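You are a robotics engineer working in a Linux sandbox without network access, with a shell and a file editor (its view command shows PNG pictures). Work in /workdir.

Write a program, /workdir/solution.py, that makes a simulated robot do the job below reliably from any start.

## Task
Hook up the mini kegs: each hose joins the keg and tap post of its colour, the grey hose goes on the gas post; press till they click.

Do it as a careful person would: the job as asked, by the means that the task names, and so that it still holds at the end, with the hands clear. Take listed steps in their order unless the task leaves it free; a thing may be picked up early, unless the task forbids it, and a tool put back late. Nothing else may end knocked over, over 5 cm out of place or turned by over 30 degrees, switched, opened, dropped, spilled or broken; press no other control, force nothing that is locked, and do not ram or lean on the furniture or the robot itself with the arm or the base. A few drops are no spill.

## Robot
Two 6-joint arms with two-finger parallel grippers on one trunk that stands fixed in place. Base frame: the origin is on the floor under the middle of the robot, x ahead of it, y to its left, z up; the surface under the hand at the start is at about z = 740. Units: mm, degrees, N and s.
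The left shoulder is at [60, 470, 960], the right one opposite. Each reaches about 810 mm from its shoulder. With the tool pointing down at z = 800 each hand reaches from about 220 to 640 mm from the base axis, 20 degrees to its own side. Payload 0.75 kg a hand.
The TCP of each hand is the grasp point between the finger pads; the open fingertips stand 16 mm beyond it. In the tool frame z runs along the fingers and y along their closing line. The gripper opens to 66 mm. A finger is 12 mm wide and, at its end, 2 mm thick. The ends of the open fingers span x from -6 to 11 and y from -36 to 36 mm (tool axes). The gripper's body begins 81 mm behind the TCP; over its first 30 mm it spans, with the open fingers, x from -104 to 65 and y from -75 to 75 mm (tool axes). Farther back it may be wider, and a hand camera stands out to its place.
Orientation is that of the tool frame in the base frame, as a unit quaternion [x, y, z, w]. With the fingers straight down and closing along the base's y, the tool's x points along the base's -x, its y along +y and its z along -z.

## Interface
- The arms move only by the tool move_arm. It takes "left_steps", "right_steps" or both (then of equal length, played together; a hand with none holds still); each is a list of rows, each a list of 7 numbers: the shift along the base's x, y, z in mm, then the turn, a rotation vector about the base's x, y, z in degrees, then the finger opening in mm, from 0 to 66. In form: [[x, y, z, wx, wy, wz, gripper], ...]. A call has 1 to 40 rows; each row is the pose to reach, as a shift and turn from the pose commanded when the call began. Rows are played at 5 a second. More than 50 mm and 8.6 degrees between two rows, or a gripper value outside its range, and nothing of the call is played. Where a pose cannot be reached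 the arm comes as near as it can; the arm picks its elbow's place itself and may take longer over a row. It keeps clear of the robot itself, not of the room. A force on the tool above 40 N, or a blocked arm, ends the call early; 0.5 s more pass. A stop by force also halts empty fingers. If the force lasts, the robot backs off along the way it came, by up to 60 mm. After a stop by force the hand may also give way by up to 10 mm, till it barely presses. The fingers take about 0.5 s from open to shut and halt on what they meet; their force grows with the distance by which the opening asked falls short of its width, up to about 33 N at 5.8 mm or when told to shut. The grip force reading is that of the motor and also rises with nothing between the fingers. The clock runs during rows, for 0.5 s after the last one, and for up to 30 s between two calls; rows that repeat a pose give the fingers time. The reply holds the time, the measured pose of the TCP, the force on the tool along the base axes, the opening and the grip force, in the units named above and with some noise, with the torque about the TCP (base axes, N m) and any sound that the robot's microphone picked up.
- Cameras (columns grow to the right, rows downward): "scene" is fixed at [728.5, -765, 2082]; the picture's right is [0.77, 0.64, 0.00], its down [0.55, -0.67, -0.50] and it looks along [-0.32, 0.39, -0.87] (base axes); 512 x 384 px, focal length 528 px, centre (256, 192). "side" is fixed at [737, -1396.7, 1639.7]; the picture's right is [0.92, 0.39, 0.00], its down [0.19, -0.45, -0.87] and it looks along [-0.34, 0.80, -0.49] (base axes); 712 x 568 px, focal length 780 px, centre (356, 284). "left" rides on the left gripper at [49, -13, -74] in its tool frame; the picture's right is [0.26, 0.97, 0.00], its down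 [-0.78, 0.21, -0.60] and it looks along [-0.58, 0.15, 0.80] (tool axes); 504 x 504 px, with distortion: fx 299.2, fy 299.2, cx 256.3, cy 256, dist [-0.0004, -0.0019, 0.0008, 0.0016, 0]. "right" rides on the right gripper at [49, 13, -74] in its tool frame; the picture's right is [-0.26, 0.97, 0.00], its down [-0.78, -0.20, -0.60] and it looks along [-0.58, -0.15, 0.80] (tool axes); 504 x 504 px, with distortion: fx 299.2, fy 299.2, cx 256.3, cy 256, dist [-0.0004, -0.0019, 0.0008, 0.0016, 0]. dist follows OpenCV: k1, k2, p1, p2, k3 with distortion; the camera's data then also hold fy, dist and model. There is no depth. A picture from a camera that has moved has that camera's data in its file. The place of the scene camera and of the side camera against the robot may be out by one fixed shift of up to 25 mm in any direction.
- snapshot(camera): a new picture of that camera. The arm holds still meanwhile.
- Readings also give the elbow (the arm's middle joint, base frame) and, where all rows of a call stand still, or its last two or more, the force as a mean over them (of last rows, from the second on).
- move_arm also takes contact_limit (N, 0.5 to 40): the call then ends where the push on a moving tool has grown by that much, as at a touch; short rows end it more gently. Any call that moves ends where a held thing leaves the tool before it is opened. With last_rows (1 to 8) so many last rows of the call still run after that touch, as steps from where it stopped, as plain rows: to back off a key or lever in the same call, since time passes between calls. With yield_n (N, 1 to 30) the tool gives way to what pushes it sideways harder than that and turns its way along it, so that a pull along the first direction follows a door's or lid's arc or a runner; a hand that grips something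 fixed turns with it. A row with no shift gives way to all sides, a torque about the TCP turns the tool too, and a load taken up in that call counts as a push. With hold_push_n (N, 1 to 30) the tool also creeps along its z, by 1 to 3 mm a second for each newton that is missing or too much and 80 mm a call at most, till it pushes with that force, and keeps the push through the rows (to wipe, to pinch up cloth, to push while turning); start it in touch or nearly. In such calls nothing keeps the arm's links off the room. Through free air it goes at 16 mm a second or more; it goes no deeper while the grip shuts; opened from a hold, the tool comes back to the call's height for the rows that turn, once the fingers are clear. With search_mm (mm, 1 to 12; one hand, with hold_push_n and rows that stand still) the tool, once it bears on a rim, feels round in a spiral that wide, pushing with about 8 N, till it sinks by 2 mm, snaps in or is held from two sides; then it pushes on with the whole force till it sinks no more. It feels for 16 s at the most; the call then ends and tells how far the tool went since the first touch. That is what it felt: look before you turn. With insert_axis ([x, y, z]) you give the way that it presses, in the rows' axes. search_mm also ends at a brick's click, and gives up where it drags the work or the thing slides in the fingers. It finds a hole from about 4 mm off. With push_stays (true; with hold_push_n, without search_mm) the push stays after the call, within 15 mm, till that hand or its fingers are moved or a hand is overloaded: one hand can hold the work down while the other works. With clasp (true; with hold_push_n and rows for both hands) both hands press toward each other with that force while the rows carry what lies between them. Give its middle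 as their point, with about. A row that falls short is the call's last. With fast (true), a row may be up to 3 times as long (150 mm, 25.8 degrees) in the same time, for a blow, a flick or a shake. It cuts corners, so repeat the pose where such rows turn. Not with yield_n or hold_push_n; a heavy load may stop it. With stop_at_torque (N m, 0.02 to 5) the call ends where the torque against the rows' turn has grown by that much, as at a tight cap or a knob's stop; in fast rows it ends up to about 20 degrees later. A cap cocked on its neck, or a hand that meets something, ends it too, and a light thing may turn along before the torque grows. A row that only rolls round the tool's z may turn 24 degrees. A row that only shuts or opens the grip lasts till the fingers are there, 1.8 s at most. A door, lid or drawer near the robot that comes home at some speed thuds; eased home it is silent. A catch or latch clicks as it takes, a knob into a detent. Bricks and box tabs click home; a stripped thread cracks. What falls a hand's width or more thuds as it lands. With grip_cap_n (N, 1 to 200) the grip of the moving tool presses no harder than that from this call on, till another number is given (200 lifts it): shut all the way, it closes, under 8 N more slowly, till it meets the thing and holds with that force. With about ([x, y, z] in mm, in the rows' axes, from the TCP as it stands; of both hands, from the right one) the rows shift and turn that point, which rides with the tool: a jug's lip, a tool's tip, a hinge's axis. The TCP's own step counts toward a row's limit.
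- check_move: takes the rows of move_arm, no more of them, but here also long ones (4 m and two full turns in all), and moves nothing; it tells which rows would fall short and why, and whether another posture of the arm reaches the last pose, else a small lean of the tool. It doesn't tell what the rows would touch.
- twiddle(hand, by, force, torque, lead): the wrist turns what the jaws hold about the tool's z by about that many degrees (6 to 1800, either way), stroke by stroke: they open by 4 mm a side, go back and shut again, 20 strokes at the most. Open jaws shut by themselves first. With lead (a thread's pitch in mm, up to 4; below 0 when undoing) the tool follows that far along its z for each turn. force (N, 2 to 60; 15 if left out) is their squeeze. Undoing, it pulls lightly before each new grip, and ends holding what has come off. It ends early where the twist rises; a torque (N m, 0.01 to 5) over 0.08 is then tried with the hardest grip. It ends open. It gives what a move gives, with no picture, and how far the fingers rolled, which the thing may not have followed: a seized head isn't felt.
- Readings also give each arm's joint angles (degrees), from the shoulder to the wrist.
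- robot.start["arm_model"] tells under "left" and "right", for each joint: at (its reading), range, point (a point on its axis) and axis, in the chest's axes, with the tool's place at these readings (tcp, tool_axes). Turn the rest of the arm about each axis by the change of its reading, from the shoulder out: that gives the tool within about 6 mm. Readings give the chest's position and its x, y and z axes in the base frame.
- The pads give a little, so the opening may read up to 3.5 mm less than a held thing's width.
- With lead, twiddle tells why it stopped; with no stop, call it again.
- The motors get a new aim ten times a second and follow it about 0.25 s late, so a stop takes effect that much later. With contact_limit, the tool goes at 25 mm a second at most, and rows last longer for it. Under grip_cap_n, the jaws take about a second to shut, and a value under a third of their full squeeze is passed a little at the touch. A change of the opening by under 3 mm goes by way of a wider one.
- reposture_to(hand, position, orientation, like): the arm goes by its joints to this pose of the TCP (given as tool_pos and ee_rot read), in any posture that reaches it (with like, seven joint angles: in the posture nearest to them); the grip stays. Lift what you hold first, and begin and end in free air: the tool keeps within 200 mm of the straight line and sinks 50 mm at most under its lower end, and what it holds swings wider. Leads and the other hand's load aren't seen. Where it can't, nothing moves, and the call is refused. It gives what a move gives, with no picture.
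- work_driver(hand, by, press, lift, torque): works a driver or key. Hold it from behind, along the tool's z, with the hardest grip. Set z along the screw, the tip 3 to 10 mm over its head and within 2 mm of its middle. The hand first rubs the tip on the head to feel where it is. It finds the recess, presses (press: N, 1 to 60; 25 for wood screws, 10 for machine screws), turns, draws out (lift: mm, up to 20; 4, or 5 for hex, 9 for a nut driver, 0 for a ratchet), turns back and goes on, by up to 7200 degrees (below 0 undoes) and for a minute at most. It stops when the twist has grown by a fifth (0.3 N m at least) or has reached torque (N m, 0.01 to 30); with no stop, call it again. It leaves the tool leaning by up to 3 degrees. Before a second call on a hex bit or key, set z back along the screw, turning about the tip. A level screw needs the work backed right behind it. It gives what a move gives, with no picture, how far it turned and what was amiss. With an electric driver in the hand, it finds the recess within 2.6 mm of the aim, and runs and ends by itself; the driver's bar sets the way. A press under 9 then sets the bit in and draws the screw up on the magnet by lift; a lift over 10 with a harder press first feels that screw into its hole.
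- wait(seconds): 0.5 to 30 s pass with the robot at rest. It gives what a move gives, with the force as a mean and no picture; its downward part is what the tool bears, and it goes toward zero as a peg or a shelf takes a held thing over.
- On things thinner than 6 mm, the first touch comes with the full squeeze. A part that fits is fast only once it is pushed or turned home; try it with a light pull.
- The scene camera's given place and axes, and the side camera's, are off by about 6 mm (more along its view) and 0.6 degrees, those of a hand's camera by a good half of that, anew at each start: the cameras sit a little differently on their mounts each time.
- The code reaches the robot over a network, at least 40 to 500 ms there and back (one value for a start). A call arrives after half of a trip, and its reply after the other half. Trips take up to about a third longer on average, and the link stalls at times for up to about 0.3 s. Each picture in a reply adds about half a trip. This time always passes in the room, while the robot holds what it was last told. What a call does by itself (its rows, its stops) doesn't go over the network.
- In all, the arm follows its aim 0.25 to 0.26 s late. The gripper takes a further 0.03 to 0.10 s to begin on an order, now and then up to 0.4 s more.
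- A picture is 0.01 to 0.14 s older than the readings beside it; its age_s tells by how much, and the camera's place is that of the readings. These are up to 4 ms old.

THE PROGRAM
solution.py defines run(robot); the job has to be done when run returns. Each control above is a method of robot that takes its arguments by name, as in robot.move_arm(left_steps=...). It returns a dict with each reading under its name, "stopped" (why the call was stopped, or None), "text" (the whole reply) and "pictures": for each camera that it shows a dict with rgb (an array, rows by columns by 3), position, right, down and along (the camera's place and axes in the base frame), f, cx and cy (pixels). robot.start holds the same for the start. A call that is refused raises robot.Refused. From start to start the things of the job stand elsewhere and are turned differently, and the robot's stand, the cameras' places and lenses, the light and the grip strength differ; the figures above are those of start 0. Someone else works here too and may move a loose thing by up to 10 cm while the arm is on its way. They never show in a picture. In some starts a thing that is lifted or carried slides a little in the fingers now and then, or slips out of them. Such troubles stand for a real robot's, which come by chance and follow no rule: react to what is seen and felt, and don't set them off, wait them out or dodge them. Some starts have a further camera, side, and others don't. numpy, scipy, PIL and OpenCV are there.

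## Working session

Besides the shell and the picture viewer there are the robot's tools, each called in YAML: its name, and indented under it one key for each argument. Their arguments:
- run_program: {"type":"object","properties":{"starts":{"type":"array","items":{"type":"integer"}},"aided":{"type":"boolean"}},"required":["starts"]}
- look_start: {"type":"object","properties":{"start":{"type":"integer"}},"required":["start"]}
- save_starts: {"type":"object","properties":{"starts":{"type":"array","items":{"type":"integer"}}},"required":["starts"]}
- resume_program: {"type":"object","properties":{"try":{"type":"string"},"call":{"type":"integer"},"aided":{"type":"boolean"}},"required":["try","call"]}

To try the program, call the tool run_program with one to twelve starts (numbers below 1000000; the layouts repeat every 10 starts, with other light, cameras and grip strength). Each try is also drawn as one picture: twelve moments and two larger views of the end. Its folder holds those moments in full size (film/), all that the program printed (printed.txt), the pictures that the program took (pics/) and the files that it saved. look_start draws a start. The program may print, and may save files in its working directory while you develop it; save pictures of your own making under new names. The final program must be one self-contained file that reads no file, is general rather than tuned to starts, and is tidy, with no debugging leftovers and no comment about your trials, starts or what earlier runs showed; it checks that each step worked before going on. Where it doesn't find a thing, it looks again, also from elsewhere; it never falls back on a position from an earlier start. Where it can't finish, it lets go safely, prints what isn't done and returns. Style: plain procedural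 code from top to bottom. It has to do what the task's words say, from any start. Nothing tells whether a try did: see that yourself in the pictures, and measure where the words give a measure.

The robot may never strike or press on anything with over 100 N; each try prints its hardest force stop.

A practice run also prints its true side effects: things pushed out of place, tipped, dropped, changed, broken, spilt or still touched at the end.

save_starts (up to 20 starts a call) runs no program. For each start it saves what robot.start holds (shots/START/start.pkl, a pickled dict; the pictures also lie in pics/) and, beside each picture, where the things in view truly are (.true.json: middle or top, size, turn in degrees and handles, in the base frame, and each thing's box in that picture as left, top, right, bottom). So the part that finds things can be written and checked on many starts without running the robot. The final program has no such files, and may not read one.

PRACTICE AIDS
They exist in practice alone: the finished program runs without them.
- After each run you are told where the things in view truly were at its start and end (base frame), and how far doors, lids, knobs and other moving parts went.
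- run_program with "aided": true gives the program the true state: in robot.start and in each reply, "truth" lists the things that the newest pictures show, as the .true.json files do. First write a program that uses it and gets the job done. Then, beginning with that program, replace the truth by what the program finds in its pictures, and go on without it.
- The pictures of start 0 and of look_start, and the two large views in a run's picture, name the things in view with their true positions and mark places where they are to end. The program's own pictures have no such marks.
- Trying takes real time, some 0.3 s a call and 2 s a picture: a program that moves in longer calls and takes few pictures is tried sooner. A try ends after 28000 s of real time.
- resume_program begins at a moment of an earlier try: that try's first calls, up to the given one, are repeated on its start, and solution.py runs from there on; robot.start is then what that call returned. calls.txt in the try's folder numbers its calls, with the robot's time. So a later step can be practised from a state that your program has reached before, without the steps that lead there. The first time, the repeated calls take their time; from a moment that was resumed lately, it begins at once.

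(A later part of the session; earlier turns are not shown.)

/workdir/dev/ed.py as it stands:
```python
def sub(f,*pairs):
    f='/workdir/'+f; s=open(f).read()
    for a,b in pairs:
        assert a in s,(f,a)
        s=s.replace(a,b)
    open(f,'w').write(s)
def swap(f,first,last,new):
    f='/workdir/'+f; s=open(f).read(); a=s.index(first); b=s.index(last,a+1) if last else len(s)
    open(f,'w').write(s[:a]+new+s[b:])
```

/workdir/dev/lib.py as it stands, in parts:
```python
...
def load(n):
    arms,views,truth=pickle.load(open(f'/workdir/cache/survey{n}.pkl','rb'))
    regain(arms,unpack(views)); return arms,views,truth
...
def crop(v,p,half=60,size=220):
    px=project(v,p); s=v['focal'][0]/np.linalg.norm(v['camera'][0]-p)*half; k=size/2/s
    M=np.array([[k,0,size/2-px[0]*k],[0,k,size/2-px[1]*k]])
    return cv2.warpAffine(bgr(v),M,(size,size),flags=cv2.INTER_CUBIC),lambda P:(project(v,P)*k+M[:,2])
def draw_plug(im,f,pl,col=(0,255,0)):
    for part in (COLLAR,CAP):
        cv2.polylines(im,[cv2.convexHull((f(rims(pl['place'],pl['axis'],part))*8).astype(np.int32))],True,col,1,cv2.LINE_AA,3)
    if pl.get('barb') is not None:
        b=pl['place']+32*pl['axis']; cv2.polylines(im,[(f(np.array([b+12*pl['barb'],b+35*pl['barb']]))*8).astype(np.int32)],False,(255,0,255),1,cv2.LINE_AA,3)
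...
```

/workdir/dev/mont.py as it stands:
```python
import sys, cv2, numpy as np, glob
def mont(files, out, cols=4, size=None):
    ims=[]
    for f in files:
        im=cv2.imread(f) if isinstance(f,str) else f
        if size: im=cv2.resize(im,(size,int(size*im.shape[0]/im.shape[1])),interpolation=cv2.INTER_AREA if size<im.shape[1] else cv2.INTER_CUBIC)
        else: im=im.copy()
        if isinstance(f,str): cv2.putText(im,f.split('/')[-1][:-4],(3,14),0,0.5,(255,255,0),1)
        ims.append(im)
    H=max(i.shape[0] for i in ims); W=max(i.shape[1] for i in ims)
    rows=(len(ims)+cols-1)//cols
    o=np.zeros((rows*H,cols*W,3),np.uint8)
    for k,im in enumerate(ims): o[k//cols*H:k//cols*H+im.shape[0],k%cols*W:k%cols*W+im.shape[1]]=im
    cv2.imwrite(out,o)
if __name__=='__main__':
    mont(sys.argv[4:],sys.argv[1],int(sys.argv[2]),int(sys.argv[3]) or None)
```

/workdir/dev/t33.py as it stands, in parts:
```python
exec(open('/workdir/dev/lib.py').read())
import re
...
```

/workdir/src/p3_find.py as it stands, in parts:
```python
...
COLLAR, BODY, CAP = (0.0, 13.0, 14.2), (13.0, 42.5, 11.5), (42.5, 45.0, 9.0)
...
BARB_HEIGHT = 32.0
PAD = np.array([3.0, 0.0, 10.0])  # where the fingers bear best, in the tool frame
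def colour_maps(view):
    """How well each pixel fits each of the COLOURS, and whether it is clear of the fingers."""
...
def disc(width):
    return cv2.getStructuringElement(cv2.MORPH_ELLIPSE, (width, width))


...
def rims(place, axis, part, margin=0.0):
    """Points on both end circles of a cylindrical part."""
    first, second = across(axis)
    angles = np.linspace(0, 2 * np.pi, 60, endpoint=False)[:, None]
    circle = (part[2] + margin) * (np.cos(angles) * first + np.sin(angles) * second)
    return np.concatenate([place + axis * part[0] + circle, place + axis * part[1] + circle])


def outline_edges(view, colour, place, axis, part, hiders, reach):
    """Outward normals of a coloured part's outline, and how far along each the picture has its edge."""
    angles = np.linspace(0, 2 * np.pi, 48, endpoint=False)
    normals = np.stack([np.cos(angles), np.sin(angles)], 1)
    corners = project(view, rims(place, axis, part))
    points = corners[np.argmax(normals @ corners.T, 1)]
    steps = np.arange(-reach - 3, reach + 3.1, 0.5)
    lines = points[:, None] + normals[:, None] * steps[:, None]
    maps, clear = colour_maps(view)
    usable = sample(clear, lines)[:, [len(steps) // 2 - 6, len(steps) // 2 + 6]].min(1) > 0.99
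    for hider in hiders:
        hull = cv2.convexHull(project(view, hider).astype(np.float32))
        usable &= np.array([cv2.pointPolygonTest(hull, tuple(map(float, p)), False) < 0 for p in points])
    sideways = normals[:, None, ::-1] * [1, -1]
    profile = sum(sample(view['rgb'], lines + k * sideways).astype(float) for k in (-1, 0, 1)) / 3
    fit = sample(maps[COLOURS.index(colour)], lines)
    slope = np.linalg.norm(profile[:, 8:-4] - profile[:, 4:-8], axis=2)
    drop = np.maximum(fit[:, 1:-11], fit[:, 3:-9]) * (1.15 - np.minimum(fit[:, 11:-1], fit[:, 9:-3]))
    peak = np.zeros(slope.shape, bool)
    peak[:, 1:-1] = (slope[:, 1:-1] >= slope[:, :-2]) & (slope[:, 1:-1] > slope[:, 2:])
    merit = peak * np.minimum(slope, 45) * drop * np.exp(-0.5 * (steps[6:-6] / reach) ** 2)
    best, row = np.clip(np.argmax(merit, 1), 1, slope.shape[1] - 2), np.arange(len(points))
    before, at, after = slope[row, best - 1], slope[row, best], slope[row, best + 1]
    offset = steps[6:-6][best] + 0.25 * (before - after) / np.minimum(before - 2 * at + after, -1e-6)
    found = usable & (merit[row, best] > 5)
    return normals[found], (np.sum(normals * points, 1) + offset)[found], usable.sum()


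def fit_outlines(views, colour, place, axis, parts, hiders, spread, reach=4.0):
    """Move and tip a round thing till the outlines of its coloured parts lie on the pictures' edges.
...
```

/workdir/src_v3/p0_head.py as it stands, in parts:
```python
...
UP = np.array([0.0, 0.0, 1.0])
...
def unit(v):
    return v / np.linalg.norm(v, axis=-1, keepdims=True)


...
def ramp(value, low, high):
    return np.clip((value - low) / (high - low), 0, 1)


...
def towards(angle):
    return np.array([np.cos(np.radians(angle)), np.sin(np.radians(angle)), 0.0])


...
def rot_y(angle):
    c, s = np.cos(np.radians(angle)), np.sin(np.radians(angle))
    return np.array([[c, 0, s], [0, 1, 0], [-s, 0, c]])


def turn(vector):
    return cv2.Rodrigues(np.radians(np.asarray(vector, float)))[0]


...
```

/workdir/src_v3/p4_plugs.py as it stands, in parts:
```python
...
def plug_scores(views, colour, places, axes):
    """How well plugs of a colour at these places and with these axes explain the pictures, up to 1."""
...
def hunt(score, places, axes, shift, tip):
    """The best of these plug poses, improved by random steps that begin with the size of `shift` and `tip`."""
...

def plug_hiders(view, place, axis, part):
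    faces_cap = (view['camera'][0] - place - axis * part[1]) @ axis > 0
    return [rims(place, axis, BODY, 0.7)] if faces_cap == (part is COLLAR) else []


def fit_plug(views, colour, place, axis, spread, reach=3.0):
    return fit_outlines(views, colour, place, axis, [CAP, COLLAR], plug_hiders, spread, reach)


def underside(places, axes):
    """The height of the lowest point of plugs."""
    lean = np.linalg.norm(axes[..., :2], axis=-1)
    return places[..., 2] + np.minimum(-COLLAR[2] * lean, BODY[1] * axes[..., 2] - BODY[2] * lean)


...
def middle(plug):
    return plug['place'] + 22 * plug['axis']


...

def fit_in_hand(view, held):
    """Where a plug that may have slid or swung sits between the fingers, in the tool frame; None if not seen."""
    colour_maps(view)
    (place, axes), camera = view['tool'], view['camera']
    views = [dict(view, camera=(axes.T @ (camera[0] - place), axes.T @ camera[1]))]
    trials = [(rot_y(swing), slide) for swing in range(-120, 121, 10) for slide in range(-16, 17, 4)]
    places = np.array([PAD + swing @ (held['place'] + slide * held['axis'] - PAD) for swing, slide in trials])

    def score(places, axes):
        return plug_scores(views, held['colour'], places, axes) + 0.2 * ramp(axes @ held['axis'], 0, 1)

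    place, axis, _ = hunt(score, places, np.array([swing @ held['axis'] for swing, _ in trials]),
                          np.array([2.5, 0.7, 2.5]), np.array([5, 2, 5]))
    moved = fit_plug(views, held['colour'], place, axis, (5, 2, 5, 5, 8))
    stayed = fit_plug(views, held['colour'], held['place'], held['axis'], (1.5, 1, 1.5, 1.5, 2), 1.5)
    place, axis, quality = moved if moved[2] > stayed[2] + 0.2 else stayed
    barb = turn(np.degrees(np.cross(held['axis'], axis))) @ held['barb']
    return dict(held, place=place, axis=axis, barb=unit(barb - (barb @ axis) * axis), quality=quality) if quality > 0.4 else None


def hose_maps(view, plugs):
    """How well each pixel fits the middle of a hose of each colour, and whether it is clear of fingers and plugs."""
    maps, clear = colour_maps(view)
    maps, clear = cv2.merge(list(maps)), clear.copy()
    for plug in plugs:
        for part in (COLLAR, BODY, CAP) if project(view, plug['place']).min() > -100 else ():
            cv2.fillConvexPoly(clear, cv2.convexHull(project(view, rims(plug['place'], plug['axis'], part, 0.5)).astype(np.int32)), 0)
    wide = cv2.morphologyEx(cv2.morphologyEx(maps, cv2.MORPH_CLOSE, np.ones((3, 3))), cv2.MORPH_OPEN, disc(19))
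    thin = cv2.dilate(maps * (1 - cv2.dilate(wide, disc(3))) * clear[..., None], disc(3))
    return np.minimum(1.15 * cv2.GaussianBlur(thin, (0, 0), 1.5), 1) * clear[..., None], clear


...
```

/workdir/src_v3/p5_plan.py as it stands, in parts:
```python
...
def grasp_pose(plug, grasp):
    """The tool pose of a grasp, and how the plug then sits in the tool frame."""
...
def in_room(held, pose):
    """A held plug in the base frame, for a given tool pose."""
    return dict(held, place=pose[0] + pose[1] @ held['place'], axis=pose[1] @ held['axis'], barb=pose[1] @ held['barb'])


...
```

View /workdir/v/a.png

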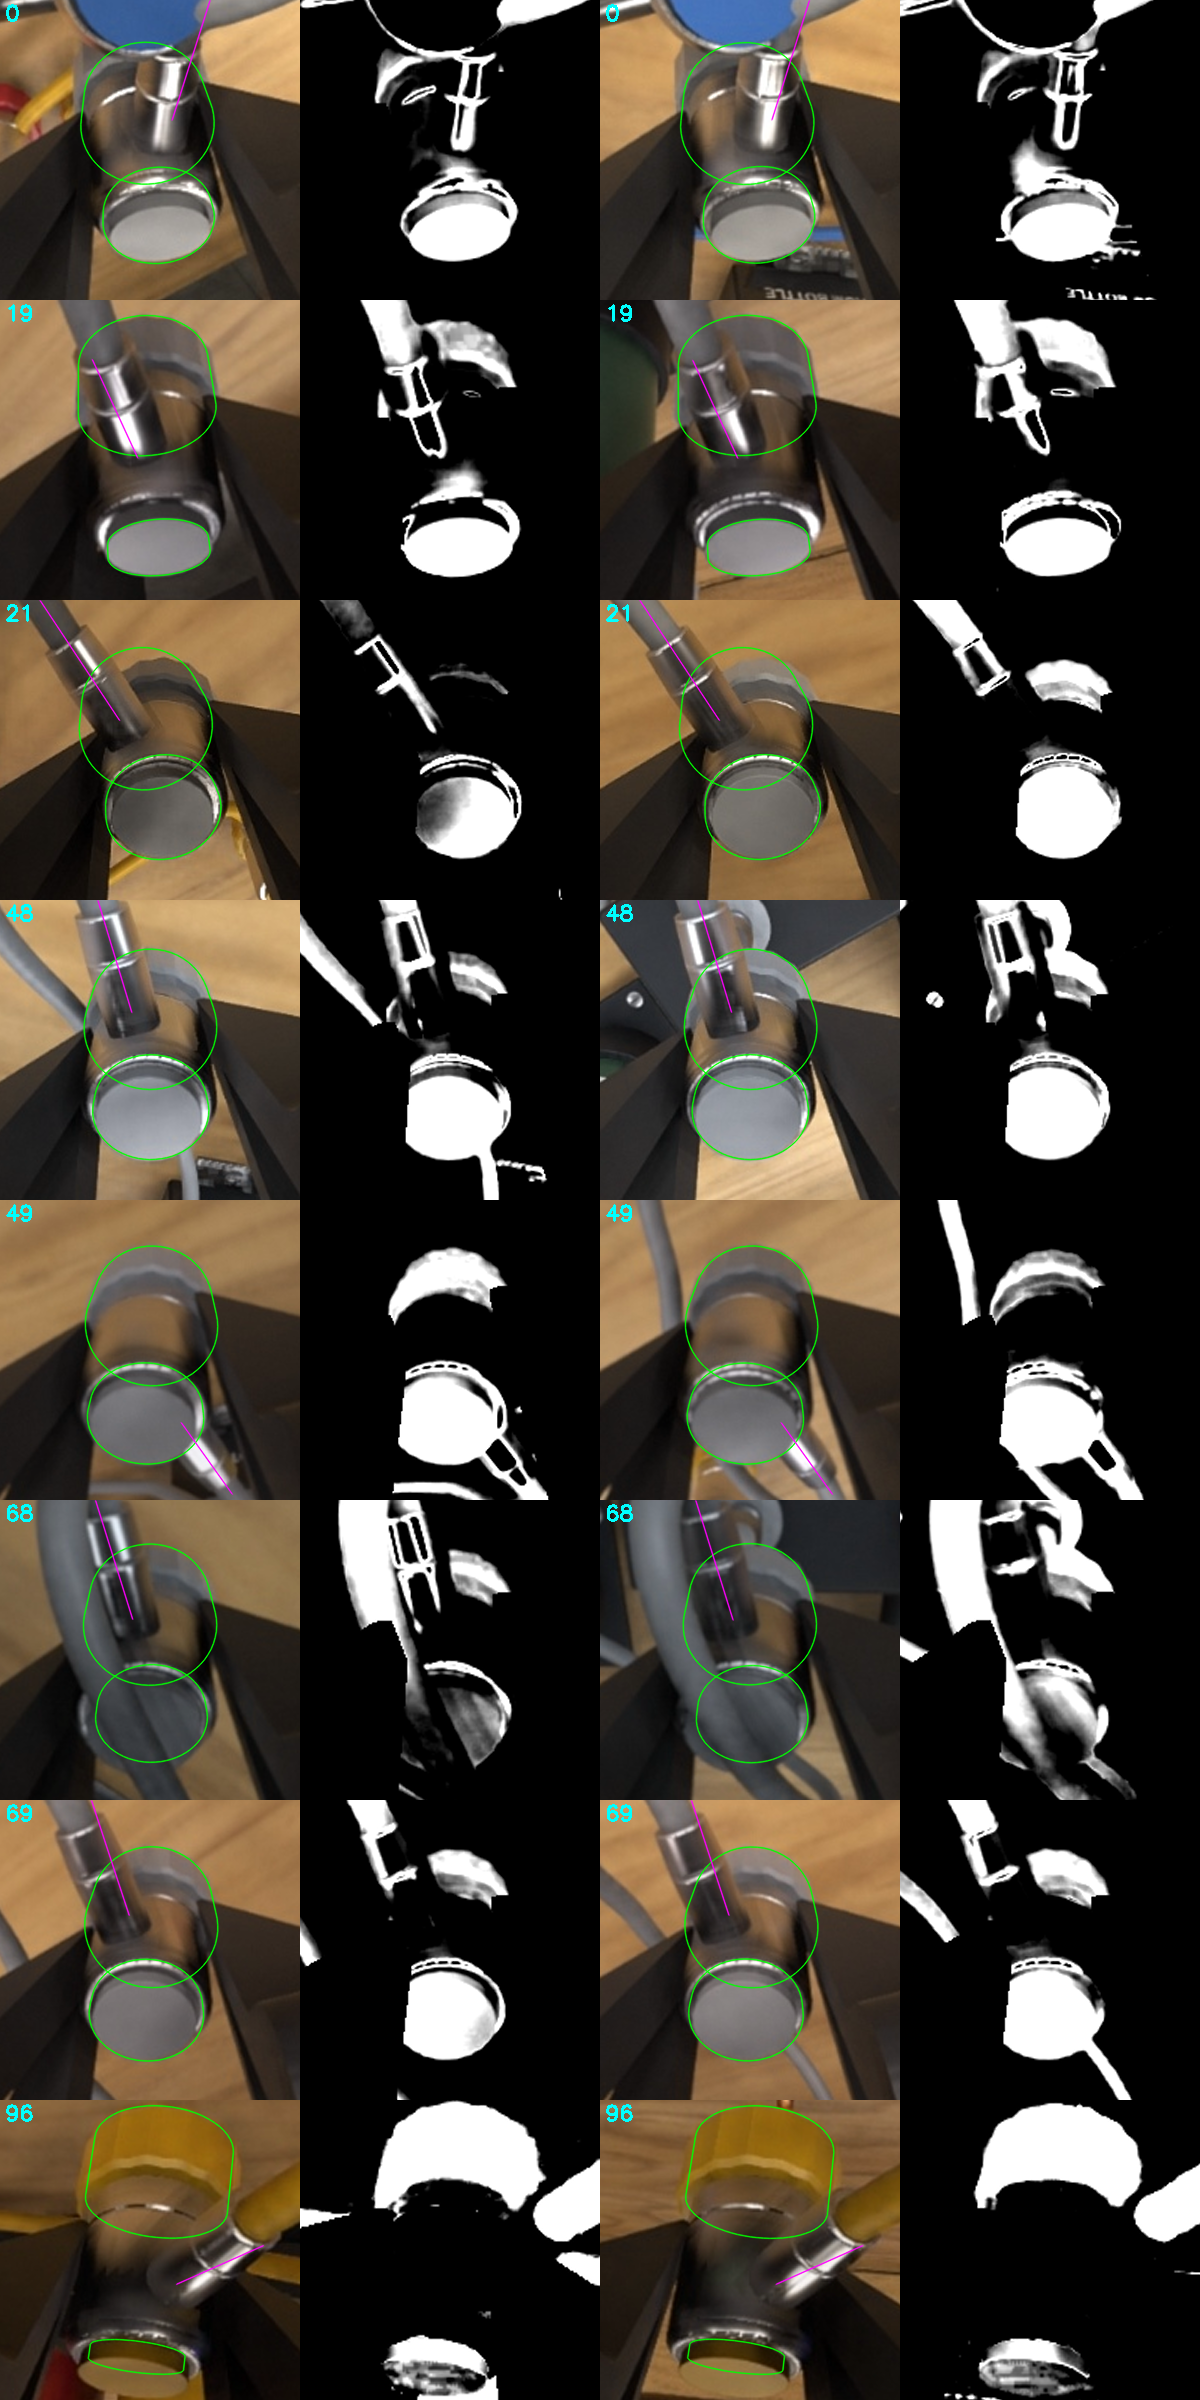

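```bash
cd /workdir; cat > /tmp/e.py <<'EOF'
exec(open('/workdir/dev/ed.py').read())
swap('src/p4_plugs.py',"def plug_hiders","def underside",'''def fit_plug(views, colour, place, axis, spread, reach=3.0, barb=None):
    """Fit a plug by its cap and its collar. The near side of a grey cap is left out, as it looks like the steel below it."""
    def hiders(view, place, axis, part):
        faces_cap = (view['camera'][0] - place - axis * part[1]) @ axis > 0
        solids = [rims(place, axis, BODY, 0.7)] if faces_cap == (part is COLLAR) else []
        if faces_cap and part is CAP and colour == 'grey':
            solids.append(rims(place, axis, (BARB_HEIGHT, CAP[0], CAP[2] - 0.2)))
        if barb is not None and part is COLLAR and barb @ (view['camera'][0] - place) > 0:
            solids.append(rims(place + BARB_HEIGHT * axis, barb, (BODY[2], 42, 5.5)))
        return solids

    return fit_outlines(views, colour, place, axis, [CAP, COLLAR], hiders, spread, reach)


''')
swap('src/p4_plugs.py',"def fit_in_hand","def hose_maps",'''def swung(held, place, axis):
    """A held plug at a new place and with a new axis; its barb turns along."""
    barb = turn(np.degrees(np.cross(held['axis'], axis))) @ held['barb']
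    return dict(held, place=place, axis=axis, barb=unit(barb - (barb @ axis) * axis))


def fit_in_hand(view, held):
    """Where a plug that may have slid or swung sits between the fingers, in the tool frame; None if not seen."""
    (place, axes), camera = view['tool'], view['camera']
    maps = np.array([cv2.morphologyEx(layer, cv2.MORPH_OPEN, disc(7)) for layer in colour_maps(view)[0]])
    views = [dict(view, maps=maps, camera=(axes.T @ (camera[0] - place), axes.T @ camera[1]))]
    trials = [(rot_y(swing), slide) for swing in range(-120, 121, 10) for slide in range(-16, 17, 4)]
    places = np.array([PAD + swing @ (held['place'] + slide * held['axis'] - PAD) for swing, slide in trials])

    def score(places, axes):
        return plug_scores(views, held['colour'], places, axes) + 0.2 * ramp(axes @ held['axis'], 0, 1)

    place, axis, _ = hunt(score, places, np.array([swing @ held['axis'] for swing, _ in trials]),
                          np.array([2.5, 0.7, 2.5]), np.array([5, 2, 5]))
    moved = fit_plug(views, held['colour'], place, axis, (5, 2, 5, 5, 8), 3.0, swung(held, place, axis)['barb'])
    stayed = fit_plug(views, held['colour'], held['place'], held['axis'], (1.5, 1, 1.5, 1.5, 2), 1.5, held['barb'])
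    place, axis, quality = moved if moved[2] > stayed[2] + 0.2 else stayed
    return dict(swung(held, place, axis), quality=quality) if quality > 0.4 else None


''')
EOF
python /tmp/e.py; python dev/t33.py all | awk '{print}' > /tmp/all.txt; grep gre /tmp/all.txt; echo; python - <<'EOF'
import re,numpy as np
for l in open('/tmp/all.txt'):
    if ' gre ' in l: continue
    a=[np.array(x.split(),float) for x in re.findall(r'\[(.*?)\]',l)]
    if 'None' in l or any(np.abs(x[:3]).max()>3 or np.abs(x[3:]).max()>5 for x in a): print(l,end='')
EOF
```

```text
0 120 gre (24, 15, 210, 0)  | [-1.2 -0.5 -3.8 -6.7  2.9] q0.68 | [-1.4 -0.4 -3.8 -6.9  2.8] q0.68
9 120 gre (7, -90, 180, 0)  | [ 0.3  0.1 -0.9 -0.1  0.6] q0.86 | [ 0.2 -0.1 -1.  -0.2  0.9] q0.80
10 120 gre (7, -90, 180, 0)  | [-0.1 -0.1 -1.6 -0.2 -0.1] q0.86 | [-0.4 -0.2 -1.8 -0.5  0.1] q0.82
11 120 gre (7, -90, 180, 0)  | [-1.4 -0.5  0.8 -0.5 -0.2] q0.84 | [-1.8 -0.6  0.9 -0.7 -0.2] q0.88
12 120 gre (7, -70, 195, 0)  | [-1.2 -0.2 -1.4 -0.8 -0. ] q0.73 | [-1.3 -0.2 -1.6 -0.9 -0. ] q0.69
19 121 gre (24, 15, 180, 0)  | [-0.3  0.3 -1.7  0.8 -0.1] q0.86 | [-0.1  0.7 -1.7  0.9 -0.6] q0.89
20 121 gre (23, 0, 180, 0)  | [-0.6  0.4 -0.6  0.9  0. ] q0.94 | [-0.5  0.6 -0.8  1.3 -0.3] q0.94
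21 122 gre (23, 0, 165, 0)  | [-1.7 -0.1 -1.6  0.8 -0. ] q0.61 | [-1.8  0.2 -1.6  0.6  0. ] q0.92
28 122 gre (23, 0, 165, 0)  | [-0.8 -0.  -0.6  0.4 -0. ] q0.61 | [-1.7  0.1 -0.3 -1.   0.4] q0.97
29 123 gre (23, 0, 180, 0)  | [ 0.2  0.3  0.6 -0.6  0.3] q0.91 | [ 0.3  0.3  0.9 -0.8  0.6] q1.00
39 123 gre (23, 0, 180, 0)  | [ 0.6  0.4 -0.1  0.9 -0.3] q0.88 | [ 0.8  0.8 -0.4  1.3 -0.5] q0.97
40 124 gre (24, 15, 195, 0)  | [-0.4 -0.  -1.3  0.5  0. ] q0.81 | [-0.4 -0.3 -1.2  0.6  0.4] q0.83
48 124 gre (23, 0, 180, 0)  | [-0.6 -0.2 -0.8  0.6 -0.1] q0.84 | [-0.5  0.3 -1.1  1.1 -0.9] q0.84
49 125 gre (23, 0, 345, 0)  | [-2.1  0.3 -1.1  2.  -0.6] q0.93 | [-2.   0.1 -1.1  2.  -0.5] q0.77
56 125 gre (24, 15, 180, 0)  | [-0.5 -0.  -0.1 -0.2  0.3] q0.78 | [-1.1 -0.1  3.1 -1.2 -0.3] q0.94
57 125 gre (23, 0, 345, 0)  | [-0.5  0.4 -0.7  0.6 -0.6] q0.62
62 126 gre (23, 0, 180, 0)  | [-0.6 -0.2 -0.4 -0.3 -0.2] q0.84 | [-0.9  0.2 -0.3 -0.4 -0.2] q0.62
68 126 gre (23, 0, 180, 0)  | [-1.  -0.1 -0.6 -0.   0.3] q0.59 | [-0.9  0.2 -0.5 -0.2  0.3] q0.48
69 127 gre (23, 0, 180, 0)  | [-0.6  0.3 -1.1  1.3 -0.1] q0.91 | [-0.5  0.4 -1.2  1.6 -0.2] q0.94
76 127 gre (23, 0, 180, 0)  | [-1.1  0.3 -1.4  1.1 -0.2] q0.84 | [-1.   0.5 -1.5  1.3 -0.5] q0.91

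1 120 blu (24, 15, 150, -12)  | [ 5.1  1.7 -0.4  0.6 -4.1] q0.94 | [ 5.7  1.5 -0.3  0.5 -3. ] q0.93
2 120 blu (25, 30, 345, 0)  | [-2.  -0.5 -0.2  9.8  2.1] q0.73 | [-1.9 -0.3 -0.1  9.6  1.8] q0.94
8 120 red (7, 70, 0, 0)  | [  1.    0.4   0.5 -18.1  -2.6] q0.97 | [  0.5   0.6   0.7 -18.   -2.6] q0.92
13 121 blu (24, 15, 180, 0)  | [ 3.9 -1.5 -1.  -2.4  1.4] q0.83 | [ 3.9 -1.1 -0.8 -1.2  1.3] q0.83
14 121 blu (23, 0, 195, 0)  | [-1.  -0.8 -3.1 -3.1  1.9] q0.93 | [-0.9 -1.  -3.  -2.1  1.5] q0.78
32 123 blu (24, 15, 165, 0)  | [ 1.   0.1 -0.1  0.6  0.3] q0.93 | [ 1.1  0.5  0.3  7.6 -0.4] q0.97
38 123 red (7, 90, 0, 0)  | [-1.   0.   1.7 -0.4 -0.1] q1.00 | [-2.3 -0.3  5.2  4.3  0.3] q1.00
44 124 blu (25, 30, 165, 0)  | [-3.1 -0.5 -1.2 10.3  1.4] q0.87 | None
55 125 red (25, 45, 30, 0)  | [ 0.1  1.  -0.3  4.5 -6.3] q0.73 | [-0.4  1.1 -0.1  4.7 -7.4] q0.79
61 126 red (25, 30, 15, 0)  | [ 5.   0.1 -1.3 -3.  -0.3] q0.95 | [ 5.   0.  -1.2 -2.9 -0.2] q0.89
63 126 red (24, 15, 180, 0)  | [ 1.9  1.   7.9 -9.2 -2.3] q0.77 | [  2.1   0.7   7.8 -10.3  -1.6] q0.87
64 126 red (25, 30, 345, 0)  | [-7.2 -0.  -2.3 -6.1 -0.3] q0.96 | [-8.5 -0.5 -0.9  3.2 -0.3] q0.76
65 126 red (7, 70, 0, 0)  | [ 1.9 -0.5  0.4 -8.1 -0.5] q0.95 | [ 2.2 -0.4  0.3 -8.5 -0.5] q0.90
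74 127 red (23, 0, 180, 0)  | [ 0.4  0.4 -3.2 -2.3  0.2] q0.98 | [ 0.5  0.4 -3.4 -2.1  0.6] q0.96
75 127 red (25, 45, 180, 0)  | [ 1.4  1.1 -0.5  0.8 -0.5] q0.76 | [ 6.7  1.4 -3.2  3.9 -1.7] q0.56
77 128 blu (23, 0, 345, 0)  | [ 0.5 -0.  -4.2 -3.5  0.9] q0.98 | [ 0.7 -0.5 -4.3 -3.1  1.2] q0.69
79 128 blu (23, 0, 180, 0)  | [ 1.   0.8 -3.8 -2.8 -0.9] q0.86 | [ 1.2  0.7 -4.  -2.7 -0.7] q0.93
89 128 blu (23, 0, 180, 0)  | [ 0.5  0.1 -3.1 -2.7  0.5] q0.96 | [ 0.8  0.2 -3.5 -2.7  0.7] q0.93
90 128 blu (24, 15, 150, -12)  | [-0.4  0.2  0.6 -1.3 -0.6] q0.79 | [  0.1   0.2  -1.2 -66.8  -1.2] q0.95
91 128 red (24, 15, 165, 0)  | [ 0.1  0.1 -0.3 -1.3  0.6] q0.82 | [-0.7 -0.6 -1.5 -9.6  1.5] q0.98
93 128 blu (24, 15, 165, -24)  | [-0.1  0.3  0.1  0.5  0.3] q0.50 | None
95 128 yel (25, 30, 165, 0)  | [-0.3  0.6 -0.5 -1.1  0.8] q0.84 | None
98 128 yel (25, 30, 180, 0)  | None | [ 0.3 -0.2  0.5 -0.8  0.8] q0.83
```

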